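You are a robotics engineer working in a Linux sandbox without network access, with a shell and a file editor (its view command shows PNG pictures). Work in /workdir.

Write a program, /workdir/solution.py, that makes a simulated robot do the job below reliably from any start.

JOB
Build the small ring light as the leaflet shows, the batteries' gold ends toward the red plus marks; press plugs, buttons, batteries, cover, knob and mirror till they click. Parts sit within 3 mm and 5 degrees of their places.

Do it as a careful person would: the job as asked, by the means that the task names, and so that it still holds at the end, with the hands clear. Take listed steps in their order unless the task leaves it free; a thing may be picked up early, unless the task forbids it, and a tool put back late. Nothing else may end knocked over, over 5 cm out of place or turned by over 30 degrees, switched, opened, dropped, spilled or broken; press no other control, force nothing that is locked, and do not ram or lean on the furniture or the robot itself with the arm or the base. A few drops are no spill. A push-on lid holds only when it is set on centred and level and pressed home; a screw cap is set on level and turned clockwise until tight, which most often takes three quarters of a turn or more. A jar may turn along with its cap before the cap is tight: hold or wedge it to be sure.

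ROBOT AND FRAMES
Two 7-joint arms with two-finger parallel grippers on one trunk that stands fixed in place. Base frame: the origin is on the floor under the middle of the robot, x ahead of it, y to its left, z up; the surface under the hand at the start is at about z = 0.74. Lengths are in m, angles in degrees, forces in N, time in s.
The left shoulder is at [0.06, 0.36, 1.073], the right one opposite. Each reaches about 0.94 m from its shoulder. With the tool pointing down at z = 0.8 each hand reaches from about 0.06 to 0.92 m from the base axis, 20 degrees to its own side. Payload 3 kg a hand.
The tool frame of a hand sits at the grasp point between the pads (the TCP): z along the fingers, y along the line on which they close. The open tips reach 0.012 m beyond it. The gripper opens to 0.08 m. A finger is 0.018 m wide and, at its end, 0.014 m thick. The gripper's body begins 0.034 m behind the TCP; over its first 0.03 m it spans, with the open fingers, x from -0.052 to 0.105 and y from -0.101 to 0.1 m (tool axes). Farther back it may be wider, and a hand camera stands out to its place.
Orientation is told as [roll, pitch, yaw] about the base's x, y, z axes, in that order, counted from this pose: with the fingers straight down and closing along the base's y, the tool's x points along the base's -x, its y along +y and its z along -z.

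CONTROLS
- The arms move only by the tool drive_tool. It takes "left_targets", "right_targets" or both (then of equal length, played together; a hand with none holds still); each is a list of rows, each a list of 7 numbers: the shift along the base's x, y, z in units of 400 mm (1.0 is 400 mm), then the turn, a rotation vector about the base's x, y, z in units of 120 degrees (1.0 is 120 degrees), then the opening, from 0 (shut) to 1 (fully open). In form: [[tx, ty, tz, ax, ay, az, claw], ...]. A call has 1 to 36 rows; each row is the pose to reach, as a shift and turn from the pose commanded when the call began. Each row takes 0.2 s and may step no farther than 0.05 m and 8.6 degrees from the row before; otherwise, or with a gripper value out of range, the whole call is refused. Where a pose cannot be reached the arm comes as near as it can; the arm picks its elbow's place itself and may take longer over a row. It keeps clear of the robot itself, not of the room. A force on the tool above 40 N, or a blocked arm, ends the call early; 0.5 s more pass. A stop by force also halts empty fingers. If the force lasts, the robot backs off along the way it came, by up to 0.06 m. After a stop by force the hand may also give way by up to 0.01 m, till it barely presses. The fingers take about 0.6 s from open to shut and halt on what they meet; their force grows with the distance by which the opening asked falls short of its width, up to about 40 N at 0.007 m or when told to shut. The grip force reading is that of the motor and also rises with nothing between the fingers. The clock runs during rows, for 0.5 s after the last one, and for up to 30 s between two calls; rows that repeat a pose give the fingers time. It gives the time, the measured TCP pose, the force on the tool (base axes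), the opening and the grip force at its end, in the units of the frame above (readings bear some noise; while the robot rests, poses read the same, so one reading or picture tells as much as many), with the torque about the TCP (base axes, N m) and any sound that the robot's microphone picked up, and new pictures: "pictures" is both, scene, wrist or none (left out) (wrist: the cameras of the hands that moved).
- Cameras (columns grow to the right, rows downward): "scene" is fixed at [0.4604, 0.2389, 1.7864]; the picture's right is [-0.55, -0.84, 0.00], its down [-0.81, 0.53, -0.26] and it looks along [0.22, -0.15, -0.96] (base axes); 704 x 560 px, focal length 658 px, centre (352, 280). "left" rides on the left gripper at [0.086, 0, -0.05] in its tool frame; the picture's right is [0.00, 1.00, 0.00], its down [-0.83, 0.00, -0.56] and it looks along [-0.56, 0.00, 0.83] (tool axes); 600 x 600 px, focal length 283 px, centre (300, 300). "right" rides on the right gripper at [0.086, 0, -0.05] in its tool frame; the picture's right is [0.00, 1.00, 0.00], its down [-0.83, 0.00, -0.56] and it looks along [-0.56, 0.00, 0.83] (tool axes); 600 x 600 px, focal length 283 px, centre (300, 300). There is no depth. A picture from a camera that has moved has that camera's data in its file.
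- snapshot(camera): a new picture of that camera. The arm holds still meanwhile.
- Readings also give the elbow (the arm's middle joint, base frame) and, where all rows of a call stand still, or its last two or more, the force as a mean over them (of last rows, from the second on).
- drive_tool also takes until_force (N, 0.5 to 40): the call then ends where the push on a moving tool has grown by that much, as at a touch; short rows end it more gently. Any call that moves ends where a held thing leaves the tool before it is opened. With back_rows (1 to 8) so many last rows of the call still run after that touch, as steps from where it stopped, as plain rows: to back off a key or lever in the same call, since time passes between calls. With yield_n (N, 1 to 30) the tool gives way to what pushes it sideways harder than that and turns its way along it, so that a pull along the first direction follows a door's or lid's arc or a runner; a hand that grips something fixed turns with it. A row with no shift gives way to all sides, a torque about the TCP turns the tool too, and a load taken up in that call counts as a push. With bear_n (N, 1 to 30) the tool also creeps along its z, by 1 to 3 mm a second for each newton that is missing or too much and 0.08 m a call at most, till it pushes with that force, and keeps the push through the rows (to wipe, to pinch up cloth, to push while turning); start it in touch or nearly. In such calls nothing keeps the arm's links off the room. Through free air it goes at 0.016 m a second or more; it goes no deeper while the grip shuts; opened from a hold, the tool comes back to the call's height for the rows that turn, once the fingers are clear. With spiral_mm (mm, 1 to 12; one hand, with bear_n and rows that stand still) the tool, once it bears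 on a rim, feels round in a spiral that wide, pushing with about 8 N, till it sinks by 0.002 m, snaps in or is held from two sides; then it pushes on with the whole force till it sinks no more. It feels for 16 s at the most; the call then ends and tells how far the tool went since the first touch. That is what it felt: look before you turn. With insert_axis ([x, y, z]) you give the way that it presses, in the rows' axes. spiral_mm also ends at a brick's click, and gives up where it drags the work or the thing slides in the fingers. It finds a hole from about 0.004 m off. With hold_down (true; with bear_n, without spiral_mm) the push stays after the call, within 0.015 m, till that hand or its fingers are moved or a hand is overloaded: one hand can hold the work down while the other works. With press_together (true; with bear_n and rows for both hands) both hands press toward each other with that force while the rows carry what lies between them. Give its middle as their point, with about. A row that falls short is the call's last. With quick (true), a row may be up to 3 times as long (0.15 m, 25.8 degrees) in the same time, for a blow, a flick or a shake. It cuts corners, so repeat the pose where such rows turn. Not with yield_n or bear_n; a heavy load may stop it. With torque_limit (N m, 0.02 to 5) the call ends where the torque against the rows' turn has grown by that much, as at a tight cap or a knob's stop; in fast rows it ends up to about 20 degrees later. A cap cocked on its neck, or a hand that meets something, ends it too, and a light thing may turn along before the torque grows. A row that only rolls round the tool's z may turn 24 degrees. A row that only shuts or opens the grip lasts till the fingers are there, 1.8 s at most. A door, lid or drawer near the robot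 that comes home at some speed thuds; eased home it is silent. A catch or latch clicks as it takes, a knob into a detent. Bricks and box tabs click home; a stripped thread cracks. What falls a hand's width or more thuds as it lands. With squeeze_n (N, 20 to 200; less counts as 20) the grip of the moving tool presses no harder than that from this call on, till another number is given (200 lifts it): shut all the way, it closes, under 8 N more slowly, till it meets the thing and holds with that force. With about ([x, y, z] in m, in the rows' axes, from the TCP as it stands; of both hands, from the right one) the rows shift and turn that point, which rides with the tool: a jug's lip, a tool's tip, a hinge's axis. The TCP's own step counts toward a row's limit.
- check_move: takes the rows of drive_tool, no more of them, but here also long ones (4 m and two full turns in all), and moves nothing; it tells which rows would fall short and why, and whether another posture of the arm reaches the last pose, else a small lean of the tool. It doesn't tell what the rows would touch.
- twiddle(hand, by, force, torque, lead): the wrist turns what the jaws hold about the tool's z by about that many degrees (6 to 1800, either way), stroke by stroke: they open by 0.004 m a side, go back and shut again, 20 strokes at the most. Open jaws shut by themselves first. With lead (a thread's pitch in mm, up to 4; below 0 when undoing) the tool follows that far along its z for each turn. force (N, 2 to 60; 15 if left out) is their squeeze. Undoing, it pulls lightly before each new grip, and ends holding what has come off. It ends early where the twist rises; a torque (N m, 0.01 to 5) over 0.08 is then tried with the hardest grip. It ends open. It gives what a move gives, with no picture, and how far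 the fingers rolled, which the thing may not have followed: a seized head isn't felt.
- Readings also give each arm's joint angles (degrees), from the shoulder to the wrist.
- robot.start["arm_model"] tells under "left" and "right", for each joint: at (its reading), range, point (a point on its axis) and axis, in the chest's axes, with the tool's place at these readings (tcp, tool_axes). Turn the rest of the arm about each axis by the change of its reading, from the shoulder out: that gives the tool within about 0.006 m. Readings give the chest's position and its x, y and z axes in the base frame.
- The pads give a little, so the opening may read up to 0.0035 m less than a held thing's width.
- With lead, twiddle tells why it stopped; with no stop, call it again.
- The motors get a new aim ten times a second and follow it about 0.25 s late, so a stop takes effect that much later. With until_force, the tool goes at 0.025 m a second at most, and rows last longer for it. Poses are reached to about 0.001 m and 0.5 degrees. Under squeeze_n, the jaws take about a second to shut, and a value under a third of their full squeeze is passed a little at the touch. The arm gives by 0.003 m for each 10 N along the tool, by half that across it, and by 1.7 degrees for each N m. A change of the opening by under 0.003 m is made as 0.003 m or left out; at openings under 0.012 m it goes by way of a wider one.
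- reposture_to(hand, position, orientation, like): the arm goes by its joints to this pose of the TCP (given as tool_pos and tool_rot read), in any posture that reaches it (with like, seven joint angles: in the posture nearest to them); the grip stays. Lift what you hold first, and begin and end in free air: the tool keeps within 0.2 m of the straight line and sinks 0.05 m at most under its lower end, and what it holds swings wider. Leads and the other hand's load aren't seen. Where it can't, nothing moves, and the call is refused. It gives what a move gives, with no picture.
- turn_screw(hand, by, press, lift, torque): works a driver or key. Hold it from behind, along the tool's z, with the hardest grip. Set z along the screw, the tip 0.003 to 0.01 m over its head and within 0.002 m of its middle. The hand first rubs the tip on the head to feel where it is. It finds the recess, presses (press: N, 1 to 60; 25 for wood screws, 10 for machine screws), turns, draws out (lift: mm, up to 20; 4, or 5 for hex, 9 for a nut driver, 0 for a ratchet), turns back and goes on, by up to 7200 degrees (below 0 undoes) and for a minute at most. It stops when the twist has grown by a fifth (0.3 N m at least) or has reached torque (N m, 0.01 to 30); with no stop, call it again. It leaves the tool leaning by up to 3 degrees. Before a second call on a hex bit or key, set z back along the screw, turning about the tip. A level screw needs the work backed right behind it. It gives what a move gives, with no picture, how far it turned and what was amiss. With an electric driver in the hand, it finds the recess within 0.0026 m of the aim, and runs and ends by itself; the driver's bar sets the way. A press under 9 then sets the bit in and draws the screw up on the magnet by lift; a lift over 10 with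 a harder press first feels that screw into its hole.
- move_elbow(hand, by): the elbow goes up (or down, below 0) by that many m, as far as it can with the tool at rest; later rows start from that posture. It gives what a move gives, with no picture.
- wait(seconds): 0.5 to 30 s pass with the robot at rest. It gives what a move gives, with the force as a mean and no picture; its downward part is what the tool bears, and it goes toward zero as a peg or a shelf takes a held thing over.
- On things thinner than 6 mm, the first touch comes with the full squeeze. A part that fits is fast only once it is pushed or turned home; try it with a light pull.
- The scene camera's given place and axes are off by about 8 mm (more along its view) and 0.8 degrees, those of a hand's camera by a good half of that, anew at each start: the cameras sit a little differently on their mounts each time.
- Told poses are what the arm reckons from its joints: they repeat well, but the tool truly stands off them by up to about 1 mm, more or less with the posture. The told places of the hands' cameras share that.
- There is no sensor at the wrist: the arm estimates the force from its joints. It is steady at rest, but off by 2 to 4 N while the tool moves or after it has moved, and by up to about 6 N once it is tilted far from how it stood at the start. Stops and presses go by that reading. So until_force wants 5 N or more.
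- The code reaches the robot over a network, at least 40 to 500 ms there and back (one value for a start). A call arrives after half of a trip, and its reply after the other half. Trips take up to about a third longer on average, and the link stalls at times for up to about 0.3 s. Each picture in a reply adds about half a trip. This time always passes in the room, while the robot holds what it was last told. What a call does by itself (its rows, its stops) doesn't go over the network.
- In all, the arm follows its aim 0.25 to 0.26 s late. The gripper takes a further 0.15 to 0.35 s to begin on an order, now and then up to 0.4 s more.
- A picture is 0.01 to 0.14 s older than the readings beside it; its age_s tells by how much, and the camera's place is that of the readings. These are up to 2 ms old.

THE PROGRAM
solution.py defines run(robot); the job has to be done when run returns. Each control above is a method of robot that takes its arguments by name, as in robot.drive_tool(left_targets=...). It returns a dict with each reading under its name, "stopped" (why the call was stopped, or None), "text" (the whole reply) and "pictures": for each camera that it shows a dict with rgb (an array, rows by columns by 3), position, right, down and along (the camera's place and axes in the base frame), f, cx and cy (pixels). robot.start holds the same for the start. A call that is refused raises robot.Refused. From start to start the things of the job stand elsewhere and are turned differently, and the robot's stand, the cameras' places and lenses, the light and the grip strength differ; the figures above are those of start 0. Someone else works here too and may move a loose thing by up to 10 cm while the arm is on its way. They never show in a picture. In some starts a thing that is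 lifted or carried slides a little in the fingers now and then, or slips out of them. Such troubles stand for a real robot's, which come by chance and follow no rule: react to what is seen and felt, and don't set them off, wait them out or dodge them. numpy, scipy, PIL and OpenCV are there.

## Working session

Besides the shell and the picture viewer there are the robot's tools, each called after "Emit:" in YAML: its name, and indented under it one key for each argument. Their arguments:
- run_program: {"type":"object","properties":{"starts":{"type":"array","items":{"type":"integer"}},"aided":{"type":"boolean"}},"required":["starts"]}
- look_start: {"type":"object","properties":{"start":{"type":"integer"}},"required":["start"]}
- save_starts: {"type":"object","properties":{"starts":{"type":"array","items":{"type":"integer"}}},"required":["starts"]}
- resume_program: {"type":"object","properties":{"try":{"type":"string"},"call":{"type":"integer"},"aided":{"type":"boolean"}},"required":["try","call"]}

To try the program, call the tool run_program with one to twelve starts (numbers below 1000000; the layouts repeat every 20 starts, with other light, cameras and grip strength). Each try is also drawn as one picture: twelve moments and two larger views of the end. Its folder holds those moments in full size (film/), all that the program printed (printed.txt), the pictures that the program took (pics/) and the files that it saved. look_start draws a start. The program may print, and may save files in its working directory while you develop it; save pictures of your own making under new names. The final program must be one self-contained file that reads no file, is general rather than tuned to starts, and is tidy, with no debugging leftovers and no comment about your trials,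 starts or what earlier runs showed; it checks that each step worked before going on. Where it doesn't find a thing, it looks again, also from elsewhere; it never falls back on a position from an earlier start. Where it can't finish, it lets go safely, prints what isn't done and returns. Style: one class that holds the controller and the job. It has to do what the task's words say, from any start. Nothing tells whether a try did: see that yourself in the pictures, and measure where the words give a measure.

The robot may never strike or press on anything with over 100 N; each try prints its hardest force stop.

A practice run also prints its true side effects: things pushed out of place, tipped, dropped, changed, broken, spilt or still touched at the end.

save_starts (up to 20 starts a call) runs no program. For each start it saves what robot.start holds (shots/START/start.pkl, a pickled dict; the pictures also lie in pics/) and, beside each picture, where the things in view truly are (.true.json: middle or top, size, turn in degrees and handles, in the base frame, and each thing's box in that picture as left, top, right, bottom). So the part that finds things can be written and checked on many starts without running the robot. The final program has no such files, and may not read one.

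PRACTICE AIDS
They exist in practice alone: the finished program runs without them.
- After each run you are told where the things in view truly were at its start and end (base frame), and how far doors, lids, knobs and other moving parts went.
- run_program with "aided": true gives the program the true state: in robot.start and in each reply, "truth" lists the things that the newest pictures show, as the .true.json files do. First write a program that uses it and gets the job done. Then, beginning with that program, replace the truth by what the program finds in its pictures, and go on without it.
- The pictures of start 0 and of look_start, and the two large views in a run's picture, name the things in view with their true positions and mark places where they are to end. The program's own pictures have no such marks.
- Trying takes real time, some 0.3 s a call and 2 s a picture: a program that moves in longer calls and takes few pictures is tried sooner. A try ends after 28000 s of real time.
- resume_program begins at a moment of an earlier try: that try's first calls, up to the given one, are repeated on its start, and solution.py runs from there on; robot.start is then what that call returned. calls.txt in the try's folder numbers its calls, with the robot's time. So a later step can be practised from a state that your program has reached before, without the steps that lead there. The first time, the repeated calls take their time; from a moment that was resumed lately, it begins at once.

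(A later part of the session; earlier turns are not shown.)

```bash
cd /workdir; cat src/p4_move.py
```

```text
    # ---------------------------------------------------------------- moving

    def measured(self, hand):
        return pose(*np.multiply(self.reply[hand + "_tool_pos"], 1000), *self.reply[hand + "_tool_rot"][::-1])

    def gap(self, hand):
        return self.reply[hand + "_finger_gap"] * 1000

    def force(self, hand):
        return np.array(self.reply[hand + "_ft_force"])

    def move(self, hand, goal, opening=None, rest=0, **options):
        """Moves a hand along a straight line and keeps it there for some more rows."""
        if opening is not None:
            self.opening[hand] = min(opening, 80)
        frames = path(hand, self.aim[hand], goal) + [goal] * rest
        while frames:
            start, leg, frames = self.aim[hand], frames[:22], frames[22:]
            rows = [[*(frame - start)[:3, 3] / 400,
                     *Rotation.from_matrix(frame[:3, :3] @ start[:3, :3].T).as_rotvec(degrees=True) / 120,
                     self.opening[hand] / 80] for frame in leg]
            self.reply = self.robot.drive_tool(**{hand + "_targets": np.array(rows).tolist()}, **options)
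            self.clicked |= "snap" in str(self.reply.get("heard"))
            if self.reply["stopped"] or "out of reach" in self.reply["text"]:
                self.aim[hand] = self.measured(hand)
                raise RuntimeError(f"the {hand} hand did not arrive: {self.reply['stopped'] or 'out of reach'}")
            self.aim[hand] = leg[-1]

    def settle(self, hand, goal):
        """Takes out what is left between a hand and its goal."""
        self.aim[hand] = self.measured(hand)
        self.move(hand, goal, rest=1)

    def above(self, frame):
        """The frame at the height at which a hand travels; a leaning hand needs more."""
        return at_height(frame, self.table + CARRY + slant(frame) / 3)

    def rise(self, hand):
        if self.aim[hand][2, 3] < self.above(self.aim[hand])[2, 3] - 5:
            self.move(hand, self.above(self.aim[hand]))

    def park(self, hand):
        """Draws a hand back, with the elbow straight above the arm and so clear of any wall."""
        if np.linalg.norm(self.aim[hand] - PARKED[hand]) < 3:
            return
        self.rise(hand)
        self.move(hand, at_height(pose(-30) @ self.aim[hand], max(self.aim[hand][2, 3], self.table + 170)))
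        try:
            self.reply = self.robot.reposture_to(hand=hand, position=(PARKED[hand][:3, 3] / 1000).tolist(),
                                                 orientation=[0, 0, 0], like=PARKED_JOINTS)
            self.aim[hand] = self.measured(hand)
        except self.robot.Refused:
            self.sweep(hand, PARKED[hand], None)

    def swivel(self, hand):
        """How far an elbow stands out to the side of its arm."""
        elbow = np.multiply(self.reply[hand + "_elbow"], 1000) - SHOULDERS[hand]
        return abs(elbow[:2] @ polar(1, bearing(hand, self.aim[hand][:3, 3]) + 90))

    def sweep(self, hand, goal, opening):
        """Moves through the air, drawing back on the way where the leaflet is near."""
        if min(self.headroom(frame) for frame in path(hand, self.aim[hand], goal)) < 5:
            for via in (self.aim[hand], goal):
                self.move(hand, pose(-70) @ via)
        self.move(hand, goal, opening, rest=1)

    def travel(self, hand, goal, opening=None):
        """Brings a hand to a place above the things, with the other one out of the way."""
        if self.headroom(goal) < 5:
            raise RuntimeError("the leaflet is in the way")
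        for other in SIDES:
            if other != hand:
                self.park(other)
        if self.swivel(hand) > 65 and not self.held:
            self.park(hand)
        self.rise(hand)
        self.sweep(hand, goal, opening)

    def look(self, hand):
        self.move(hand, self.aim[hand], pictures="wrist")
        return self.make_view(hand, self.reply)

    def look_at(self, hand, point, height, turn=0):
        """Takes a picture of a point on the table, with the hand at a given height and turned aside."""
        yaw, shoulder = bearing(hand, point) + turn, SHOULDERS[hand][:2]
        arm = point[:2] - polar(0.6 * height - 56, yaw) - shoulder
        spot = shoulder + arm * min(1, (REACH - 15) / np.linalg.norm(arm))
        self.travel(hand, pose(*spot, self.table + height, yaw), None if self.held else 80)
        return self.look(hand)

    def lower(self, hand, goal, start, snug=0, most=5):
        """Feels its way down from a height above the goal; only the last, snug part may take force.

        It goes one step past a click. Returns how far above the goal the hand stopped.
        """
        self.move(hand, pose(z=start + 2) @ goal, rest=1)
        self.settle(hand, pose(z=start) @ goal)
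        idle, home, self.clicked = self.force(hand), False, False
        while True:
            push, off = self.force(hand) - idle, (self.measured(hand) - goal)[:3, 3]
            if home or off[2] < -2.5 or push[2] > (most if off[2] < snug + 1.5 else 6):
                break
            home = self.clicked
            aside = 0.08 * push[:2] if push[2] > 3 else -0.5 * off[:2]
            down = 3 if push[2] < 2 and off[2] > snug + 5 else 1.5
            self.move(hand, pose(*aside, -down) @ self.aim[hand], rest=1)
        self.move(hand, at_height(self.aim[hand], self.measured(hand)[2, 3]))
        return off[2]

    # ---------------------------------------------------------------- planning

    def open_seats(self, kind=None):
        return [seat for seat in self.seats if not seat.filled and kind in (None, seat.kind)]

    def lying_about(self, kind):
        return [part for part in self.loose if part.kind == kind]

    def missing(self, kind):
        """How many of the parts of a kind are neither in their seats nor at a known place."""
        return len(self.open_seats(kind)) - len(self.lying_about(kind))

    def headroom(self, frame):
        """How far the gripper's body stays above the leaflet, the trays and the things."""
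        points = moved(frame, BODY)
        return np.min(points[:, 2] - self.table - self.tops[cells(points)])

    def heights(self, leaving_out=None):
        """A chart of how high things stand on the table, without the thing at a given pose."""
        things = [thing for thing in [*self.loose, Record(kind="housing", pose=self.housing)]
                  if thing.pose is not leaving_out]
        pieces = [moved(thing.pose, piece) for thing in things for _, piece in self.shape_of(thing.kind)]
        chart = np.zeros_like(self.fixed)
        for piece in sorted(pieces, key=lambda piece: piece[:, 2].max()):
            stamp(chart, piece, piece[:, 2].max() - self.table)
        return np.maximum(chart, self.fixed)

    def finger_room(self, kind, frame):
        """A chart of the distance to whatever is in the way of fingertips that take a thing at a pose."""
        tips = (level_poses(kind, frame)[0] @ THINGS[kind].grip)[2, 3] - 12
        return depth_in(self.heights(frame) < tips - 0.5 - self.table)

    def effort(self, hand, frame, gap=0, room=None):
        """How awkward a frame is for a hand; infinite where it can't be there."""
        arm = moved(frame, (0, 0, 207)) - SHOULDERS[hand]
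        along = arm @ frame[:3, 2]
        span = np.hypot(along, np.sqrt(arm @ arm - along ** 2) - 88)
        turn = wrapped(heading(frame) - bearing(hand, frame[:3, 3]) + 45 * SIDES[hand])
        if span > (706 if room is None else 710) or abs(turn) > 155 or self.headroom(frame) < 8:
            return np.inf
        cost = abs(turn - 45 * SIDES[hand]) / 90 + max(span - 690, 0) / 10 + max(-SIDES[hand] * frame[1, 3], 0) / 100
        if room is not None:
            clear = room[cells(moved(frame, finger_points(gap)))]
            cost += max(5 - clear.min(), 0) + 3 * np.sum(clear == 0)
            cost += 25 * sum(np.linalg.norm((frame - other)[:3, 3]) < 8 and abs(frame[:3, 1] @ other[:3, 1]) > 0.95
                             for other in self.failed_grasps)
        return cost

    def way_to_take(self, hand, part, grip, room):
        """The least effort for taking a part with a grip, and the part's level pose that goes with it."""
        return min(((self.effort(hand, lying @ grip, PARTS[part.kind].gap + 2, room), lying)
                    for lying in level_poses(part.kind, part.pose)), key=lambda way: way[0])

    def way_to_seat(self, hand, seat, grip, housing=None):
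        """The least effort for filling a seat with a grip, and the part's pose on the housing."""
        housing = self.housing if housing is None else housing
        poses = [seat.pose @ pose(yaw=turn) for turn in range(0, 360, PARTS[seat.kind].turn)]
        return min(((self.effort(hand, housing @ seated @ grip), seated) for seated in poses), key=lambda way: way[0])

    @staticmethod
    def grips(kind, makeshift=False):
        """Ways to hold a part. Makeshift ones reach farther, but serve only to bring it nearer."""
        grip = PARTS[kind].grip
        grips = [grip, grip @ pose(yaw=180)] if PARTS[kind].period == 360 else [grip]
        if not makeshift:
            return grips
        leans = [7, 14, -21, -28]  # the camera leaves more room for leaning away from it
        if kind == "diffuser":
            grips = [pose(-66) @ pose(yaw=turn) @ pose(66) @ grip for grip in grips for turn in (22, -22, 45, -45)]
            leans.append(0)
        lift = 0.4 if kind == "board" else -1.4  # a finger has to stay above a board's lamps
        return [grip @ pose(z=lift + 0.06 * abs(lean), pitch=-lean) for grip in grips for lean in leans]

    def hands_for(self, seat, housing=None):
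        """The hands that can fill a seat."""
        return [hand for hand in SIDES
                if any(self.way_to_seat(hand, seat, grip, housing)[0] < np.inf for grip in self.grips(seat.kind))]

    def direct_effort(self, part, seat, room):
        return min(self.way_to_take(hand, part, grip, room)[0] + self.way_to_seat(hand, seat, grip)[0]
                   for hand in SIDES for grip in self.grips(part.kind))

    def plan(self, kind):
        """Chooses the next part and its seat, and the hand and the grip to take it with."""
        seats, parts = self.open_seats(kind), self.lying_about(kind)
        rooms = [self.finger_room(kind, part.pose) for part in parts]
        costs = np.minimum([[self.direct_effort(part, seat, room) for seat in seats]
                            for part, room in zip(parts, rooms)], 1000)
        places = moved(self.housing, [seat.pose[:3, 3] for seat in seats])
        in_the_way = [np.linalg.norm(part.pose[:3, 3] - places, axis=1).min() < 90 for part in parts]
        i, j = min(zip(*linear_sum_assignment(costs)), key=lambda pair: (not in_the_way[pair[0]], costs[pair]))
        part, seat, plans = parts[i], seats[j], []
        for makeshift, hand in product((False, True), SIDES):
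            detour = 30 if hand in self.hands_for(seat) else 30 + 8 * self.idle
            for grip in self.grips(kind, makeshift):
                cost, lying = self.way_to_take(hand, part, grip, rooms[i])
                if makeshift:
                    cost += detour + 10 + slant(grip) / 7
                else:
                    cost += min(self.way_to_seat(hand, seat, grip)[0], detour)
                plans.append(Record(cost=cost, part=part, seat=seat, hand=hand, grip=grip, lying=lying,
                                    makeshift=makeshift))
        best = min(plans, key=lambda plan: plan.cost)
        if best.cost == np.inf:
            raise RuntimeError(f"no hand reaches the {kind}")
        return best

    def free_spot(self, held):
        """A pose on free ground for the held part, from which a hand can take it on to its seat."""
        kind = held.seat.kind
        room = depth_in((self.ground >= 0) & (self.heights() < self.ground + 1))
        spots, outline = GRID[::5, ::5][room[::5, ::5] > 12], corners_of(SHAPES[kind])
        outline = np.r_[outline, (outline + np.roll(outline, 1, 0)) / 2, [(0, 0, 0)]]
        hands = [held.hand] if held.hand in self.hands_for(held.seat) else SIDES
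        stretch = np.max([np.linalg.norm(spots - SHOULDERS[hand][:2], axis=1) for hand in hands], 0)
        stretch = np.maximum(stretch, 1250 - stretch)
        choices = []
        for yaw in range(0, PARTS[kind].period or 180, 30):
            clear = room[cells(spots[:, None] + moved(pose(yaw=yaw), outline)[:, :2])].min(1)
            penalty = np.maximum(stretch - 700, 0) / 20 + np.maximum(26 - clear, 0) / 3 + stretch / 1000
            choices += [(penalty[i], *spots[i], yaw) for i in np.argsort(np.where(clear > 6, penalty, np.inf))[:8]
                        if clear[i] > 6]
        best, least = None, np.inf
        for penalty, x, y, yaw in choices:
            part = Record(kind=kind, pose=pose(x, y, self.table + self.ground[cells(np.array([x, y]))], yaw))
            cost, lying = self.way_to_take(held.hand, part, held.grip, room)
            cost += penalty
            if cost < least:
                cost += min(self.direct_effort(part, held.seat, room), 500)
            if cost < least:
                best, least = lying, cost
        if best is None:
            raise RuntimeError(f"there is no free spot for the {kind}")
        return best

    def way_to_slide(self, slide, room):
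        """The least effort for sliding the housing, with the hand, the grip and the gap that go with it."""
        known = THINGS["housing"]
        holds = [(pose(yaw=side * angle) @ known.grip, known.gap) for angle in (40, 60, 80) for side in (1, -1)]
        ways = []
        for hold, gap in [*holds, BOX_HOLD]:
            for hand, grip in product(SIDES, (hold, hold @ pose(yaw=180))):
                cost = self.effort(hand, self.housing @ grip, gap + MARGIN, room)
                cost += max(self.effort(hand, nudged(self.housing, slide * share) @ grip) for share in STAGES)
                ways.append((cost, hand, grip, gap))
        return min(ways, key=lambda way: way[0])

    def best_slide(self, kind):
        """The small shift and turn of the housing that brings its open seats, first a kind's, best within reach."""
        slides = np.mgrid[-200:41:10, -150:151:10, :1, :1, :1, -84:85:12].reshape(6, -1).T

        def spots(points, share=1):
            x, y = (np.asarray(points) @ self.housing[:3, :3].T)[:, :2].T
            angle = np.degrees(np.arctan2(y, x)) + share * slides[:, 5:]
            return polar(np.hypot(x, y), angle) + self.housing[:2, 3] + share * slides[:, None, :2]

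        moving, turned = slides.any(1), abs(wrapped(heading(self.housing) + slides[:, 5] - self.first_heading))
        cost = (60 + 600 * (turned > 26)) * moving + np.linalg.norm(slides * (1, 1, 0, 0, 0, 2), axis=1)
        handle = np.array([(x, y, 0) for x in (-176, -145, -115) for y in (-37, 37)])
        for ground, radius, wanted in ((self.heights(self.housing) < 1, 100, 8), (self.ground == 0, 82, 4)):
            room, outline = depth_in(ground), np.r_[disc(radius, 0, 0)[:36], handle]
            wanted = np.minimum(room[cells(moved(self.housing, outline))] - 2, wanted)
            for share in STAGES:
                cost[(room[cells(spots(outline, share))] < wanted).any(1)] = np.inf
        for seat in self.open_seats():
            near, direct = np.zeros((2, len(slides)), bool)
            for shoulder in SHOULDERS.values():
                within = np.linalg.norm(spots([seat.pose[:3, 3]])[:, 0] - shoulder[:2], axis=1) < REACH - 10 * moving
                near |= within
                direct |= within & all(np.linalg.norm(part.pose[:2, 3] - shoulder[:2]) < REACH + 50
                                       for part in self.lying_about(seat.kind))
            cost += (50 + 200 * max(self.idle - 4, 0) * (seat.kind == kind)) * ~direct + 1000 * ~near
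        room = self.finger_room("housing", self.housing)
        for enough, slide in product((all, any), slides[np.argsort(cost)[:min(np.isfinite(cost).sum(), 500)]]):
            served = enough(self.hands_for(seat, nudged(self.housing, slide)) for seat in self.open_seats(kind))
            if served and (not slide.any() or self.way_to_slide(slide, room)[0] < np.inf):
                return slide
        raise RuntimeError(f"no seat for a {kind} can be brought within reach")
```

```bash
cd /workdir; cat src/p5_job.py
```

```text
    # ---------------------------------------------------------------- finding things

    def survey(self):
        """Finds the housing, how the cameras sit, the layout of the table and the parts."""
        views, found = [], []
        for hand, side in SIDES.items():
            self.travel(hand, pose(400, 150 * side, 1050), 80)
            views.append(self.look(hand))
            self.take_white(views[-1])
            found += self.find(views[-1], "housing", np.array([680, 0, self.table]), 300)
        if not found:
            self.search_housing(np.array([680, 0]))
        else:
            self.housing = max(found, key=lambda thing: thing.merit).pose
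        over_trays = []
        for hand in ("right", "left"):
            middle = moved(self.housing, (-46, 0, 0))
            self.travel(hand, pose(middle[0] - 110, middle[1] + 250 * SIDES[hand], 980), 80)
            over_trays.append(self.look(hand))
            views += self.calibrate(hand)
        self.chart_table(over_trays + views)
        self.read_plus_marks(views[-5:])
        self.loose = []
        for view, kind in product(over_trays, PARTS):
            if self.missing(kind):
                self.note_parts(view, kind, moved(view.tool, (100, 40 * SIDES[view.hand], 0)))
        self.chart_under_parts()
        self.first_heading = heading(self.housing)

    def calibrate(self, hand):
        """Looks at the housing from several sides to learn how the hand's camera sits."""
        middle = moved(self.housing, (-23, 0, 0))
        views = [self.look_at(hand, middle, height, turn)
                 for height, turn in ((170, -25), (75, -50), (75, 0), (75, 50), (170, 25))]
        self.rough_mount(hand, views)
        guess = self.find(views[-1], "housing", self.housing[:3, 3], 110)
        housing, support = self.adjust_mount(hand, views, at_height(guess[0].pose if guess else self.housing, TABLE))
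        if support < 0.5:
            self.mount[hand] = LENS
            raise RuntimeError("the pictures of the housing do not agree")
        self.housing, self.table = housing, (self.table + housing[2, 3]) / 2
        return views

    def read_plus_marks(self, views):
        """Turns each battery's seat so that the gold end lies toward the red mark."""
        for seat in self.open_seats("battery"):
            spots = moved(self.housing @ seat.pose, [[(0, y, 0) for y in np.arange(5, 12) * side] for side in (-1, 1)])
            tints = [self.tints(view)(spots[..., :2], self.table + 5.7) for view in views]
            at_gold, at_blue = np.sum([likeness(tint, "red").sum(1) for tint in tints], 0)
            if at_blue > at_gold + 2:
                seat.pose = seat.pose @ pose(yaw=180)

    def viewpoints(self, near):
        """Yields pictures and the points they show: first round a point, then all over the table."""
        middle = np.array([620, 0]) if self.housing is None else moved(self.housing, (-46, 0, 0))[:2]
        tour = [(near, 170, 0), (near, 170, 45), (near, 110, -45)]
        tour += [(middle + (x, y), height, 0) for x, height in ((-10, 240), (-90, 150), (70, 150))
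                 for y in (290, 0, -290)]
        for point, height, turn in tour:
            hand = self.held.hand if self.held else min(SIDES, key=lambda h: np.linalg.norm(point - SHOULDERS[h][:2]))
            yield self.look_at(hand, point, height, turn), point

    def search_housing(self, near):
        for view, point in self.viewpoints(near):
            found = self.find(view, "housing", np.r_[point, self.table], 200)
            if found:
                self.housing = at_height(found[0].pose, self.table)
                return
        raise RuntimeError("the housing is nowhere to be seen")

    def search_part(self, kind):
        """Looks for the missing parts of a kind. One may lie on other things, and match less well."""
        for doubt in (0, 0.3):
            for view, point in self.viewpoints(self.last_seen.get(kind, self.housing[:2, 3])):
                self.note_parts(view, kind, point, {-1.2 * PARTS[kind].stand, 0, 14}, doubt)
                if not self.missing(kind):
                    return
        if not self.lying_about(kind):
            raise RuntimeError(f"a {kind} is nowhere to be seen")

    def track_housing(self, view):
        """Corrects the housing's pose from a close picture; returns how far it had shifted."""
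        hiders = [(SHAPES[self.held.seat.kind], view.tool @ np.linalg.inv(self.held.grip))] if self.held else []
        seen = self.refit([view], "housing", at_height(self.housing, self.table), (8, 8, 1, 0, 0, 4),
                          (1.5, 1.5, 0.7, 0, 0, 1), hiders=hiders)
        if seen.support < 0.45:
            self.search_housing(self.housing[:2, 3])
            raise RuntimeError("the housing was not where it had been")
        shift, self.housing = np.linalg.norm(seen.step[[0, 1, 5]]), seen.pose
        return shift

    def track_part(self, views, part):
        """Measures a loose part from close pictures; it may lie higher or lower along its line of sight."""
        axes, long = part.pose[:3, :3], PARTS[part.kind].period > 0
        starts = [np.r_[part.sight @ axes * rise, 0, 0, 0] for rise in (0, -7, 7, 14, 21)]
        if part.kind in ("board", "diffuser"):
            starts += [(66 * (np.cos(a) - 1), 66 * np.sin(a), 0, 0, 0, np.degrees(a)) for a in (0.14, -0.14)]
        seen = self.refit(views, part.kind, part.pose, (8, 8, 10, 5 * long, 5 * long, 6), (4, 4, 0.6, 0, 0, 4),
                          starts, axes=axes)
        if part.kind in self.fallen:
            seen = self.refit_fallen(views, part, seen)
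        self.last_seen[part.kind] = part.pose[:2, 3]
        if seen.support < 0.5 or seen.pose[2, 3] < self.table - 3:
            self.loose = [other for other in self.loose if other is not part]
            raise RuntimeError(f"the {part.kind} was not where it had been")
        part.pose = seen.pose

    def refit_fallen(self, views, part, seen):
        """Improves on a fit where a part lies askew on other things, on its side or upside down."""
        kind, half = part.kind, PARTS[part.kind].high / 2
        if seen.support < 0.8:
            centre = pose(*moved(part.pose, (0, 0, half)), heading(part.pose))
            tilts = [(0, 0), *polar(90 if kind in TUMBLERS else 14, np.arange(0, 360, 45))]
            frames = [nudged(centre, np.r_[part.sight * rise, tilt, 0]) @ pose(z=-half)
                      for rise in (-7, 0, 7, 14, 21) for tilt in tilts]
            best = max((self.fit(views, kind, frame, (8, 8, 8, 20, 20, 8), (12, 8, 5, 3, 2, 1.5), axes=frame[:3, :3])
                        for frame in frames), key=lambda fit: fit.support)
            seen = best if best.support > max(seen.support + 0.08, 0.6) else seen
        if kind in TUMBLERS and sum(self.wrong_way_up(view, seen) for view in views) > 0:
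            seen.pose = seen.pose @ pose(z=2 * half, roll=180)
        return seen

    def wrong_way_up(self, view, part):
        """How much a picture speaks for a round part's top and underside having been mistaken."""
        sight = (np.linalg.inv(part.pose) @ view.tool @ self.mount[view.hand])[:3, 3]
        facing = sight[2] / np.linalg.norm(sight)
        level = PARTS[part.kind].high * (facing > 0)
        points = moved(part.pose, [disc(radius, level, level, sides=6) for radius in (1.5, 6.5)])
        middle, ring = np.median(self.tints(view)(points[..., :2], points[..., 2]), 1)
        underside = likeness(ring, "gold") > 0.5 if part.kind == "plug" else middle[2] < ring[2] - 0.4
        return facing if underside else -facing

    def track_held(self, view):
        """Measures how the part sits between the fingers."""
        held = self.held
        starts = [(x, 0, z, 0, pitch, 0) for x, z, pitch in
                  ((0, 0, 0), (0, -3, 0), (0, -6, 0), (0, 3, 0), (4, 0, 0), (-4, 0, 0), (0, 0, 7), (0, 0, -7))]
        seen = self.refit([view], held.seat.kind, view.tool @ np.linalg.inv(held.grip), (4, 0.6, 5, 1, 8, 4),
                          (1, 0.3, 0.3, 0.3, 0.5, 1), starts, axes=view.tool[:3, :3])
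        if seen.support > 0.35:
            held.grip = np.linalg.inv(seen.pose) @ view.tool

    # ---------------------------------------------------------------- handling

    def grasp(self, hand, frame, gap, slack=2.5):
        """Goes down round a thing and takes hold of it, at most some slack short of the frame."""
        self.move(hand, at_height(frame, max(self.table + CARRY - 15, frame[2, 3] + 18)), rest=1)
        with suppress(RuntimeError):
            self.move(hand, frame, rest=2, until_force=12)
        short = self.measured(hand)[2, 3] - frame[2, 3]
        if short > slack:
            raise RuntimeError("a finger landed on something")
        self.move(hand, frame if short < 2.5 else pose(z=short + 1) @ frame, 0, rest=3)
        if abs(self.gap(hand) - gap) > 1.5:
            raise RuntimeError(f"the fingers closed to {self.gap(hand):.1f} mm instead of {gap} mm")

    @contextmanager
    def trying(self, frame):
        """If what is done within goes amiss, later plans shun this frame of the hand."""
        self.failed_grasps.append(frame)
        yield
        self.failed_grasps.pop()

    def let_go(self, hand, opening):
        self.held = None
        self.move(hand, self.aim[hand], opening, rest=2)
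        self.rise(hand)

    def bring_housing_near(self, kind):
        """Slides the housing by its ring or its battery box to where the hands reach its seats."""
        slide = self.best_slide(kind)
        if not slide.any():
            return
        _, hand, grip, gap = self.way_to_slide(slide, self.finger_room("housing", self.housing))
        stages = [nudged(self.housing, slide * share) @ grip for share in STAGES]
        self.travel(hand, self.above(self.housing @ grip), gap + MARGIN)
        if self.track_housing(self.look(hand)) > 15:
            raise RuntimeError("the housing was not where it had been")
        with self.trying(self.housing @ grip):
            self.grasp(hand, self.housing @ grip, gap)
        try:
            for frame in stages:
                self.move(hand, at_height(frame, self.aim[hand][2, 3]), rest=1, until_force=15)
        finally:
            frame = self.measured(hand) @ np.linalg.inv(grip)
            self.housing = pose(*frame[:2, 3], self.table, heading(frame))
        self.let_go(hand, gap + MARGIN)
        self.track_housing(self.look(hand))

    def pick(self, plan):
        """Looks at a part from close by and takes it, unless it lies otherwise than the plan had it."""
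        part, hand, known = plan.part, plan.hand, PARTS[plan.part.kind]
        above, views = self.above(plan.lying @ plan.grip), []
        aside = min((pose(-8) @ above @ pose(y=y) for y in (45, -45)), key=lambda frame: self.effort(hand, frame))
        for frame in (aside, above):
            self.travel(hand, frame, known.gap + MARGIN)
            views.append(self.look(hand))
        with self.trying(plan.lying @ plan.grip):
            self.track_part(views, part)
        lying = max(level_poses(part.kind, part.pose), key=lambda frame: frame[:3, 0] @ plan.lying[:3, 0])
        frame, room = lying @ plan.grip, self.finger_room(part.kind, part.pose)
        cost, x, y = min((self.effort(hand, frame @ pose(x, y), known.gap + MARGIN, room) + abs(x) + abs(y) / 4, x, y)
                         for x in (0, 2.5, -2.5) for y in (0, 2, -2))
        shift, turn = (lying - plan.lying)[:3, 3], wrapped(heading(lying) - heading(plan.lying))
        if cost == np.inf or np.linalg.norm(shift * (1, 1, 3)) > 12 or abs(turn) > 25:
            return
        with self.trying(frame):
            self.grasp(hand, frame @ pose(x, y), known.gap, 8 if slant(part.pose) > 12 else 2.5)
        self.loose = [other for other in self.loose if other is not part]
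        self.held = Record(hand=hand, seat=plan.seat, grip=leaning_grip(part, plan.grip @ pose(x), frame),
                           makeshift=plan.makeshift, tries=0)
        self.rise(hand)

    def check_hold(self):
        """Notes that the part is lost if it is no longer between the fingers."""
        held = self.held
        if held and self.gap(held.hand) < PARTS[held.seat.kind].gap - 4:
            self.last_seen[held.seat.kind] = self.measured(held.hand)[:2, 3]
            self.fallen.add(held.seat.kind)
            self.held = None
        return self.held is not None

    def set_down(self):
        """Puts the held part on free ground, to be taken anew; one that topples has to be found again."""
        held, lying = self.held, self.free_spot(self.held)
        kind, topples = held.seat.kind, slant(held.grip) > 24 and not held.makeshift
        self.travel(held.hand, self.above(lying @ held.grip))
        if not topples:
            self.track_held(self.look(held.hand))
        self.last_seen[kind] = lying[:2, 3]
        if not self.attempt(lambda: self.lower(held.hand, lying @ held.grip, 6, most=3)):
            return self.set_down_here()
        if not topples:
            self.loose.append(Record(kind=kind, pose=lying, sight=np.array([0, 0, 1])))
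        self.let_go(held.hand, PARTS[kind].gap + MARGIN)

    def set_down_here(self):
        """Lowers the held part with a level hand onto whatever is below it, and lets go."""
        hand = self.held.hand
        self.rise(hand)
        self.lower(hand, pose(*self.aim[hand][:2, 3], self.table + 15, heading(self.aim[hand])), CARRY - 20, most=3)
        self.let_go(hand, self.gap(hand) + MARGIN)

    def place(self):
        """Puts the held part into its seat, or down where another grip can get it there."""
        held, hand, seat, known = self.held, self.held.hand, self.held.seat, PARTS[self.held.seat.kind]
        cost, seated = self.way_to_seat(hand, seat, held.grip)
        if cost == np.inf or held.makeshift or held.tries > 2 or slant(held.grip) > 12:
            return self.set_down()
        self.travel(hand, self.above(self.housing @ seated @ held.grip))
        view = self.look(hand)
        if not self.check_hold():
            raise RuntimeError(f"the {seat.kind} slipped out")
        self.track_held(view)
        if self.track_housing(view) > 8 or slant(held.grip) > 12:
            return
        held.tries += 1
        goal = self.housing @ seated @ held.grip
        crowded = seat.kind == "battery" and len(self.open_seats("battery")) == 1
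        depth = 10 if crowded else known.snug  # a finger lands on the other battery
        start = max(HOUSING_TOP - seat.pose[2, 3], depth + 3)
        for offset in [(0, 0), *polar(0.4 + 0.7 * held.tries, np.arange(0, 360, 60) + 30 * held.tries)]:
            short = self.lower(hand, pose(*offset) @ goal, start, known.snug, 27 if known.snug else 4)
            if self.clicked or short < depth + 1.5:
                break
            start = short + 3
        else:
            raise RuntimeError(f"the {seat.kind} does not go into its seat")
        self.let_go(hand, known.release)
        if known.snug and not self.clicked:
            self.press_home(hand, seat, seated)
        seat.filled = self.clicked if known.snug else self.lies_in(hand, seat)
        if not seat.filled:
            self.last_seen[seat.kind] = goal[:2, 3]
            raise RuntimeError(f"the {seat.kind} is not home")

    def press_home(self, hand, seat, seated):
        """Presses on a part with the fingertips till it clicks."""
        top = self.housing @ seated @ pose(z=corners_of(SHAPES[seat.kind])[:, 2].max() + 12)
        goal = pose(*top[:3, 3], heading(self.aim[hand]))
        self.move(hand, self.above(goal), 9.5 if seat.kind == "plug" else 0, rest=3)
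        self.lower(hand, goal, 14, 10, 36)
        self.rise(hand)

    def lies_in(self, hand, seat):
        """Whether a picture shows a part level in its seat."""
        view = self.look(hand)
        housing = self.fit([view], "housing", self.housing, (2, 2, 0.7, 0, 0, 1), (5, 3, 2, 1.5),
                           [(SHAPES[seat.kind], self.housing @ seat.pose)])
        seen = self.fit([view], seat.kind, housing.pose @ seat.pose, (2, 2, 2, 2, 2, 2), (5, 3, 2, 1.5))
        return seen.support > 0.3 and np.linalg.norm(seen.step[:3]) < 3 and np.linalg.norm(seen.step[3:]) < 4

    # ---------------------------------------------------------------- the job

    def advance(self):
        """Does the next small step of the job."""
        if self.first_heading is None:
            return self.survey()
        kind = self.open_seats()[0].kind
        self.tops = np.maximum(self.fixed, self.heights() - 4)
        if self.check_hold():
            return self.place()
        if self.missing(kind):
            self.search_part(kind)
        self.bring_housing_near(kind)
        self.pick(self.plan(kind))

    def get_clear(self):
        """Lifts the hands off the work, without anything but the part that is being carried."""
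        self.check_hold()
        for hand in SIDES:
            if self.opening[hand] == 0 and not (self.held and self.held.hand == hand) and self.gap(hand) > 3:
                self.move(hand, self.aim[hand], self.gap(hand) + MARGIN, rest=2)
            self.rise(hand)

    def attempt(self, *steps):
        """Does some steps in turn; returns whether they all went through."""
        try:
            for step in steps:
                step()
        except (RuntimeError, ValueError, cv2.error, self.robot.Refused) as trouble:
            print(f"Trouble: {trouble}.")
            return False
        return True

    def build(self):
        """Works till all seats are filled or it gets no farther; then lets go, draws back and reports."""
        while self.open_seats() and self.idle < PATIENCE:
            left = len(self.open_seats())
            self.attempt(self.get_clear, self.advance)
            self.idle = 0 if len(self.open_seats()) < left else self.idle + 1
        for way in (self.set_down, self.set_down_here):
            if self.attempt(self.get_clear) and self.held:
                self.attempt(way)
        for hand in SIDES:
            self.attempt(lambda: self.park(hand))
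        missing = [seat.kind for seat in self.open_seats()]
        print("Not done: " + ", ".join(missing) + "." if missing else "The ring light is built.")


def run(robot):
    RingLightBuilder(robot).build()
```

```bash
cd /workdir; cat src/p1_shapes.py; sed -n 1,80p src/p2_see.py
```

```text
"""Builds the small ring light from the parts on the two trays.

Lengths are in mm and angles in degrees. Poses are 4 x 4 matrices in the base frame. Things are
described as lists of convex pieces, each with a colour; they are found by matching these models
against the pictures of the hand cameras.
"""
from contextlib import contextmanager, suppress
from itertools import product
from types import SimpleNamespace as Record

import cv2
import numpy as np
from scipy.optimize import linear_sum_assignment
from scipy.spatial.transform import Rotation


def pose(x=0.0, y=0.0, z=0.0, yaw=0.0, pitch=0.0, roll=0.0):
    matrix = np.eye(4)
    matrix[:3, :3] = Rotation.from_euler("ZYX", [yaw, pitch, roll], degrees=True).as_matrix()
    matrix[:3, 3] = x, y, z
    return matrix


def moved(frame, points):
    return np.asarray(points, float) @ frame[:3, :3].T + frame[:3, 3]


def nudged(frame, step, axes=np.eye(3)):
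    """The frame, shifted and turned in place by six numbers that count along the given axes."""
    result = frame.copy()
    result[:3, 3] += axes @ step[:3]
    result[:3, :3] = Rotation.from_rotvec(axes @ step[3:], degrees=True).as_matrix() @ frame[:3, :3]
    return result


def heading(frame):
    return np.degrees(np.arctan2(-frame[0, 1], frame[1, 1]))


def slant(frame):
    return np.degrees(np.arccos(np.clip(frame[2, 2], -1, 1)))


def wrapped(angle, period=360.0):
    return (angle + period / 2) % period - period / 2


def polar(radius, angle):
    return np.stack([radius * np.cos(np.radians(angle)), radius * np.sin(np.radians(angle))], -1)


def prism(corners, low, high):
    return np.array([(x, y, z) for z in (low, high) for x, y in corners], float)


def box(x0, x1, y0, y1, low, high):
    return prism([(x0, y0), (x1, y0), (x1, y1), (x0, y1)], low, high)


def disc(radius, low, high, at=(0, 0), sides=36):
    return prism(polar(radius, np.arange(sides) * 360 / sides) + at, low, high)


def arc(inner, outer, half_angle, low, high):
    cuts = np.linspace(-half_angle, half_angle, int(half_angle / 2.5) + 1)
    return [prism(np.r_[polar(inner, pair), polar(outer, pair[::-1])], low, high) for pair in zip(cuts, cuts[1:])]


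def coloured(colour, pieces):
    return [(colour, piece) for piece in pieces]


def housing_shape():
    """Origin on the table under the ring's middle; the handle points along -x."""
    sides, posts = (1, -1), (0, 120, 240)
    plate = [box(-175.6, -82.2, -36.5, 36.5, 1.3, 5), box(-100, -78, -30, 30, 1.3, 4.5)]
    marks = [box(x - a, x + a, -8 - b, -8 + b, 5, 5.7) for x in (-103, -121)
             for a, b in ((4.4, 1.1), (1.1, 4.4))]
    ring = arc(50, 82, 180, 1.3, 5) + arc(50, 51.8, 180, 1.3, 11.4) + arc(80.2, 82, 180, 1.3, 11.4)
    spokes = [moved(pose(yaw=a), box(0, 50.5, -4.7, 4.7, 1.3, 7.2)) for a in posts]
    hub = [disc(14, 1.3, 10.8), disc(3.5, 1.3, 19.3, sides=12)]
    walls = [wall * (1, side, 1) for side in sides for wall in (
        box(-133, -91, 26.5, 29.3, 1.3, 25.2), box(-133, -130, 12.5, 29.3, 1.3, 25.2),
        box(-94, -91, 12.5, 29.3, 1.3, 25.2))]
    pins = [np.r_[disc(4, 15, 24.9, polar(66, a), 16), disc(2.7, 15, 26.6, polar(66, a), 16)]
            for a in posts]
    return (coloured("black", plate) + coloured("red", marks) + coloured("black", ring + spokes + hub)
            + [("steel", disc(7.9, 9.3, 9.4, (-156, 0))), (None, disc(3.3, 9.4, 17.5, (-156, 0), 12))]
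            + coloured("black", walls) + coloured("gold", pins))


def part_shapes():
    """Origins lie under the middle of each part; curved parts bulge along +x."""
    bow = lambda inner, outer, low, high: [piece - (66, 0, 0) for piece in arc(inner, outer, 55.5, low, high)]
    lamps = [moved(pose(-66, yaw=side * angle), box(r - 2.05, r + 2.05, -2.15, 2.15, 3.8, 3.9))
             for r in (60, 72) for side in (1, -1) for angle in range(11, 44, 8)]
    rod = lambda y0, y1: disc(7.1, y0, y1, (0, 7.2))[:, [0, 2, 1]]
    slab = lambda inset, low, high: np.concatenate(
        [disc(2.8, low, high, (i * (20.9 - inset), j * (29.3 - inset)), 12)
         for i in (1, -1) for j in (1, -1)])
    return {
        "board": coloured("green", bow(53.2, 78.4, 0, 3)) + coloured("yellow", lamps)
        + [("black", box(-6, 6, -8, 8, 3, 10))],
        "plug": [("red", disc(8.2, 1.5, 8.7)), ("hole", disc(4.3, 8.6, 8.7))],
        "diffuser": coloured("shade", bow(53.5, 54.8, 0, 12.2) + bow(77.2, 78.5, 0, 12.2))
        + coloured("white", map(np.vstack, zip(bow(53.5, 78.5, 11.2, 12.2), bow(55.1, 77.3, 12.2, 13.2)))),
        "button": [("tan", np.r_[disc(10.85, 0, 8.3), disc(9.85, 8.3, 9.7)])],
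        "battery": [("gold", rod(-24.2, -9.3)), ("blue", rod(-9.3, 24.5))],
        "mirror": [("tan", np.r_[disc(24.7, 0.2, 9.5, sides=60), disc(24.3, 9.5, 10, sides=60)]),
                   ("glass", disc(22.7, 9.5, 9.6, sides=60))],
        "knob": [("pink", np.r_[disc(10.6, 0, 12), disc(9.9, 12, 13.2)])],
        "cover": [("grey", np.r_[slab(0.1, 0, 8), slab(0.7, 8, 9)])],
    }


def pad_shape(gap):
    """The two dark finger pads, in the hand's frame."""
    g = gap / 2
    pad = np.r_[box(-9.56, 9.56, g, g + 8.97, -9.69, 4.67), box(-6.54, 6.54, g, g + 8.97, -12, -9.69)]
    return [(colour, piece * (1, side, 1)) for side in (1, -1)
            for colour, piece in (("pad", pad), (None, box(-9, 9, g - 2.5, g + 0.5, -10, 6)))]


def hand_shape(gap):
    """What the hand may hide in its own camera's picture, in the hand's frame."""
    g = gap / 2
    finger = (box(-10, 10, g - 0.5, g + 15, -12, 9.5),
              np.r_[box(-10, 10, g + 5, g + 16, 8, 9), box(-11.5, 11.5, g + 12, g + 26, 25, 30)],
              box(-12, 12, g + 5, g + 28, 26, 42))
    return coloured(None, [piece * (1, side, 1) for side in (1, -1) for piece in finger]
                    + [box(-24, 24, -100, 100, 34, 60)])


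def round_the_ring(first, height):
    return [pose(yaw=first + turn) @ pose(66, 0, height) for turn in (0, 120, 240)]


def facts(colours, low, high, period, grip, gap, release, seats=(), turn=360, snug=0, stand=0):
    """What is known about a kind of thing.

    colours, low, high: the colours of its outline, and the heights of its near and far edges
    period: the turn after which it looks the same, 0 if it is round
    grip: the hand's frame while it holds the thing; gap: the opening that is read then
    release: the opening that lets it go in its seat
    seats: its places on the housing; turn: the step between the ways it may be put there
    snug: the depth over which it has to be pressed till it clicks
    stand: the height of its rest on the tray
    """
    return Record(**locals())


PARTS = {  # in the order of the leaflet
    "board": facts(["green"], 0, 3, 360, pose(z=16.5), 15, 22, round_the_ring(60, 4.8), stand=8),
    "plug": facts(["red"], 1.6, 8.6, 0, pose(z=15.5), 15.8, 22.5, round_the_ring(0, 7.2), 180, 8.5),
    "diffuser": facts(["white"], 0, 12.6, 360, pose(-0.9, 0, 18.5, 90), 24.8, 33, round_the_ring(60, 7.1)),
    "button": facts(["tan"], 0, 9, 0, pose(z=15.3), 21.1, 29, round_the_ring(0, 20.9), 30, 1.5),
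    "battery": facts(["gold", "blue"], 4.4, 10, 360, pose(z=17, yaw=90), 13.2, 18.5,
                     [pose(-103, 0, 9.6), pose(-121, 0, 9.6)], snug=6, stand=3.7),
    "mirror": facts(["tan"], 0, 9.5, 0, pose(z=15.2), 49.1, 57, [pose(0, 0, 11.3)], 30, 2),
    "knob": facts(["pink"], 0, 12.5, 0, pose(z=17), 20.2, 28, [pose(-156, 0, 10)], 180, 1.5),
    "cover": facts(["grey"], 0, 8.5, 180, pose(z=14.8), 63.3, 73, [pose(-112, 0, 19)], 180, 2.5),
}
RESTS = {"board": [box(-10, 9, -2.5, 2.5, -8, 0), box(-27, 5, 31.5, 36.5, -8, 0), box(-27, 5, -36.5, -31.5, -8, 0)],
         "battery": [box(-10.5, 10.5, 16, 21, -3.7, 5), box(-10.5, 10.5, -21, -16, -3.7, 5)]}  # fixed to the tray
TUMBLERS = ("plug", "button", "knob")  # the parts that can be stood up again when they have fallen over
THINGS = dict(PARTS, housing=facts(["black"], 1, 9, 360, pose(66, 0, 14.8, 90), 34.3, 44))
BOX_HOLD = pose(-112, 0, 19), 58.3  # the grip and the gap of a hand that holds the housing by its battery box
SHAPES = dict(part_shapes(), housing=housing_shape())

# For each colour, the mix of red, green and blue that drops when one steps off it.
CONTRAST = {"black": (-1, -1, -1), "pad": (-1, -1, -1), "hole": (-1, -1, -1), "steel": (1, 1, 1),
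            "white": (1, 1, 1), "green": (-1, 1, 0), "yellow": (1, 0, 0), "red": (1, -1, 0),
            "pink": (1, -1, 0), "tan": (1, -1, 0), "glass": (-1, 1, 0), "gold": (1, 0, -1),
            "blue": (-1, 0, 1), "grey": (0, 0, 0), "shade": (0, 0, 0)}

# For each colour, the least and the most of log(red/green), log(blue/green) and log(brightness),
# all against the table top.
TINTS = {"black": ((-2, -2, -6), (2, 2, -1.3)), "green": ((-3, -3, -3), (-0.45, -0.15, 1)),
         "red": ((0.7, -3, -3), (4, 0.05, 1)), "pink": ((0.3, 0.08, -2), (0.95, 0.4, 1)),
         "tan": ((0.1, -0.6, -1.5), (0.5, -0.1, 0.3)), "gold": ((0, -4, -2), (0.6, -0.55, 1)),
         "blue": ((-3, 0.3, -2.5), (0.1, 3, 1)), "grey": ((-0.1, -0.05, -1.3), (0.05, 0.12, 0)),
         "white": ((-0.11, -0.08, -0.9), (0.04, 0.1, 1)), "tray": ((-0.3, -0.1, -1.2), (-0.15, 0.05, 0.3)),
         "rim": ((-1, -0.5, -3), (-0.13, 0.05, 0.3)),
         "table": ((-0.05, -0.08, -1.1), (0.07, 0.06, 0.4))}

# The camera on a hand. A hand's frame is level when its fingers point down; they close along y.
LENS = np.eye(4)
LENS[:3] = [[0, 0.8274, 0.5616, -86], [1, 0, 0, 0], [0, 0.5616, -0.8274, 50]]
GAMMA = 2.2
BODY = np.array([(x, y, 34) for x in np.linspace(-105, 52, 12) for y in np.linspace(-101, 101, 15)])

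SIDES = {"left": 1, "right": -1}
SHOULDERS = {hand: np.array([60, 360 * side, 1073]) for hand, side in SIDES.items()}
PARKED = {hand: pose(410, 340 * side, 1020) for hand, side in SIDES.items()}
PARKED_JOINTS = [3, -30, 0, 153, 0, 57, 3]
TABLE, TRAY_FLOOR, TRAY_RIM, LEAFLET_SLOPE = 740, 3.6, 14, 3
HOUSING_TOP = 29  # a part that is this high above the table touches nothing on the housing
MARGIN = 9  # how much wider than a part the fingers open to take it
PATIENCE = 24  # how many steps may pass without a seat being filled
CARRY = 62  # the height above the table at which a hand travels
REACH = 785  # how far from its shoulder a level hand works
STAGES = (0.25, 0.5, 0.75, 1)  # the shares of the way by which the housing is slid

# Charts of the table are arrays with one entry for each point of this grid.
CELL = 2
GRID = np.stack(np.mgrid[200:1200:CELL, -800:800:CELL], -1).astype(float)


def likeness(tint, colour):
    least, most = np.array(TINTS[colour], np.float32)
    excess = np.maximum(np.maximum(least - tint[..., :3], tint[..., :3] - most), 0) / (0.04, 0.04, 0.2)
```

```bash
cd /workdir; cat dev/w2.py; cat dev/short.py; cat sm.py; cat dev/tail.py
```

```text
exec(open('u0.py').read())
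import multiprocessing as mp
FRONT=[500,400,450,500,450,350,500,550,350,500,350,350,350,450,450,400,500,500,400,400]
def state(s):
    runs=[r.split('/')[3] for r in sorted(glob.glob('/workdir/runs/0[12][4679]_start*/chart.pkl')) if int(r.split('start')[1].split('/')[0])%20==s and r.split('/')[3][:3] in('016','017','019','024')]
    for run in runs[::-1]:
        for n in range(15,40):
            d,st=pickle.load(open(f'/workdir/runs/{run}/v{n:03d}.pkl','rb'))
            if st['first_heading'] is not None: break
        if len(st['loose'])>=16:
            b=RingLightBuilder(Record(start=d)); b.__dict__.update(st); b.fixed,b.ground=pickle.load(open(f'/workdir/runs/{run}/chart.pkl','rb')); return b
def trial(a):
    s,front,Y=a; b=state(s)
    if b is None: return a,'nostate'
    front=front or FRONT[s]; dx=front-FRONT[s]; dy=0 if Y is None else int(round((Y-b.housing[1,3])/2))*2
    for n in('fixed','ground'): setattr(b,n,np.roll(getattr(b,n),(dx//2,dy//2),(0,1)))
    b.fixed[:(front-200)//2]=0; b.ground[:(front-200)//2]=-1
    b.housing=pose(dx,dy)@b.housing
    for p in b.loose:
        p.pose=pose(dx,dy)@p.pose
    b.chart_under_parts()
    o=[]
    class Stop(Exception): pass
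    def travel(hand,goal,opening=None):
        if b.headroom(goal)<5: raise RuntimeError('leaflet')
    b.travel=travel; b.look=lambda h:None; b.track_housing=lambda v:0; b.let_go=lambda *a:None
    def grasp(hand,frame,*a): b.aim[hand]=frame; o.append('G%.0f'%np.linalg.norm((frame-b.housing)[:2,3]))
    def move(hand,goal,*a,**k): b.aim[hand]=goal
    b.grasp,b.move,b.measured=grasp,move,lambda h:b.aim[h]
    hops=0
    for step in range(40):
        if not b.open_seats(): return a,'ok '+' '.join(o)
        k=b.open_seats()[0].kind
        if not b.lying_about(k):
            b.open_seats()[0].filled=True; continue
        b.tops=np.maximum(b.fixed,b.heights()-4)
        try:
            h0=b.housing; b.bring_housing_near(k)
            if h0 is not b.housing: o[-1]+='t%.0f'%wrapped(heading(b.housing)-b.first_heading)
            p=b.plan(k); b.loose=[q for q in b.loose if q is not p.part]
            if p.cost%40>12 and p.cost%40<29.9 or p.cost>52: o.append(f'{k[:3]}!{p.cost:.0f}')
            if p.makeshift or b.way_to_seat(p.hand,p.seat,p.grip)[0]==np.inf:
                F=b.free_spot(Record(hand=p.hand,seat=p.seat,grip=p.grip)); b.loose.append(Record(kind=k,pose=F)); o.append(k[:3]+(f'{slant(p.grip):.0f}' if p.makeshift else '')+'>')
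            else: p.seat.filled=True; hops=0
            hops+=1; b.idle=2*(hops-1)
            if hops>9: break
        except (RuntimeError,ValueError) as e: return a,'FAIL '+' '.join(o[-5:])+' '+str(e)
    globals().update(B=b,P=p); return a,'FAIL loop '+' '.join(o[-5:])
if __name__=='__main__':
    jobs=eval(sys.argv[1])
    with mp.Pool(int(os.environ.get('NP',4))) as P:
        for a,r in P.imap(trial,jobs): print(a,r[:150],flush=True)

# ---- development: emulated far stand
FR = 585
class Short(Dev):
    def survey(self):
        super().survey()
        j = cells(self.housing[:3, 3])[1]; front = GRID[np.argmax(self.ground[:, j] == 0), 0, 0]
        for s in SHOULDERS.values(): s[0] -= int(round((FR - front) / 10) * 10)
        _p("SHIFT", front, SHOULDERS)
    def swivel(self, hand):
        sh = np.array([60, 360 * SIDES[hand], 1073]); elbow = np.multiply(self.reply[hand + "_elbow"], 1000) - sh; d = self.aim[hand][:2, 3] - sh[:2]
        return abs(elbow[:2] @ polar(1, np.degrees(np.arctan2(d[1], d[0])) + 90))
def run(robot):
    Short(robot).build(); _p("END")
import sys,re,glob
for r in sorted(sum((glob.glob(f'/workdir/runs/{a}*') for a in sys.argv[1:]),[])):
    out=[]
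    try: L=open(r+'/log.txt').readlines()
    except FileNotFoundError: continue
    n=0
    for l in L:
        if l.startswith('  look'): n=int(l.split()[1][1:])
        if l.startswith('PLAN'): out.append(l.split()[1][:4]+l.split()[2][0].upper())
        if l.startswith('SLIDE'): out.append('SLIDE')
        if l.startswith('SPOT'): out[-1]+='s'
        if l.startswith('TROUBLE'): out.append(f'<{n}:{l[8:].strip()[:44]}>')
        if l.startswith('    -> '): out[-1]+='*' if 'True' in l else '.'
    print(r[14:],' '.join(out))


# ---- development logging
import pickle as _pk, time as _tm, sys as _sys, traceback as _tb
np.set_printoptions(precision=2, suppress=True, linewidth=220)
_LOG = open("log.txt", "w", buffering=1)
def _p(*a): print(*a, file=_LOG)
def _f(F): return f"[{F[0,3]:.1f} {F[1,3]:.1f} {F[2,3]:.1f} y{heading(F):.1f} s{slant(F):.1f}]"
class Dev(RingLightBuilder):
    n = 0; low = False
    def look(self, hand):
        v = super().look(hand); self.n += 1
        st = {k: getattr(self, k) for k in ("mount", "white", "table", "housing", "seats", "loose", "held", "first_heading", "fallen")}
        _pk.dump((self.reply, st), open(f"v{self.n:03d}.pkl", "wb"))
        _p(f"  look v{self.n:03d} {hand} {_f(v.tool)} t={self.reply['time_s']} from {_sys._getframe(1).f_code.co_name} q={self.reply[hand+'_joint angles']}")
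        return v
    def chart_table(self, views):
        super().chart_table(views); _pk.dump((self.fixed, self.ground), open("chart.pkl", "wb"))
    def adjust_mount(self, hand, views, housing):
        r = super().adjust_mount(hand, views, housing); _p("  mount", hand, _f(housing), _f(r[0]), round(r[1], 2)); return r
    def refit(self, views, kind, frame, *a, **k):
        r = super().refit(views, kind, frame, *a, **k); _p(f"    refit {kind} in {_sys._getframe(1).f_code.co_name} {_f(r.pose)} step {r.step} sup {r.support:.2f}"); return r
    def fit(self, views, kind, frame, *a, **k):
        r = super().fit(views, kind, frame, *a, **k)
        if _sys._getframe(1).f_code.co_name not in ("refit", "find", "<genexpr>"): _p(f"    fit {kind} {_f(r.pose)} step {r.step} sup {r.support:.2f}")
        return r
    def refit_fallen(self, *a):
        r = super().refit_fallen(*a); _p(f"    FALLEN {_f(r.pose)} up {r.pose[:3,2]} sup {r.support:.2f}"); return r
    def find(self, view, kind, *a, **k):
        r = super().find(view, kind, *a, **k)
        if r: _p(f"    find {kind}", *[f"{_f(t.pose)} {t.merit:.2f}" for t in r])
        return r
    def plan(self, kind):
        t = _tm.time(); r = super().plan(kind); _p(f"PLAN {kind} {r.hand} cost {r.cost:.1f} at {_f(r.lying @ r.grip)} makeshift {r.makeshift} cpu {_tm.time()-t:.1f}"); return r
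    def best_slide(self, *a):
        t = _tm.time(); r = super().best_slide(*a)
        if r.any(): _p("SLIDE", _f(self.housing), r, f"cpu {_tm.time()-t:.1f}")
        return r
    def free_spot(self, held):
        t = _tm.time(); r = super().free_spot(held); _p(f"SPOT {_f(r)} hand {_f(r @ held.grip)} cpu {_tm.time()-t:.1f}"); return r
    def move(self, hand, goal, *a, **k):
        super().move(hand, goal, *a, **k)
        if self.low is not False:
            o = (self.measured(hand) - self.low)[:3, 3]; F = self.force(hand)
            self.tr.append(f"{o[2]:.1f}({o[0]:.1f},{o[1]:.1f})F{F[2]:.0f}" + (f"/{F[0]:.0f},{F[1]:.0f}" if F[2] > 6 else "") + ("*" + str(self.reply["heard"]) if self.reply.get("heard") else ""))
        elif self.reply.get("heard"): _p("    heard", self.reply["heard"], "in", _sys._getframe(1).f_code.co_name)
    def lower(self, hand, goal, *a, **k):
        self.low, self.tr = goal, []
        try: r = super().lower(hand, goal, *a, **k)
        finally: self.low = False; _p("    lower", _f(goal), " ".join(self.tr))
        _p("    ->", self.clicked, round(float(r), 1), "gap", round(self.gap(hand), 1)); return r
    def park(self, hand):
        t = self.reply["time_s"]; w = self.swivel(hand); super().park(hand)
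        if self.reply["time_s"] > t: _p(f"    park {hand} swivel {w:.0f} -> {self.swivel(hand):.0f} q={self.reply[hand+'_joint angles']}")
    def grasp(self, hand, frame, *a):
        try: super().grasp(hand, frame, *a)
        finally: _p(f"    grasp off {(self.measured(hand)-frame)[:3,3]} gap {self.gap(hand):.1f} F {self.force(hand)} grip {self.reply[hand+'_finger_force']}")
    def attempt(self, *steps):
        try:
            for step in steps: step()
        except (RuntimeError, self.robot.Refused) as t:
            w = ">".join(f.name for f in _tb.extract_tb(t.__traceback__)[1:])
            _p("TROUBLE", t, w); print("T:", str(t)[:70]); return False
        return True
def run(robot):
    Dev(robot).build(); _p("END")
```

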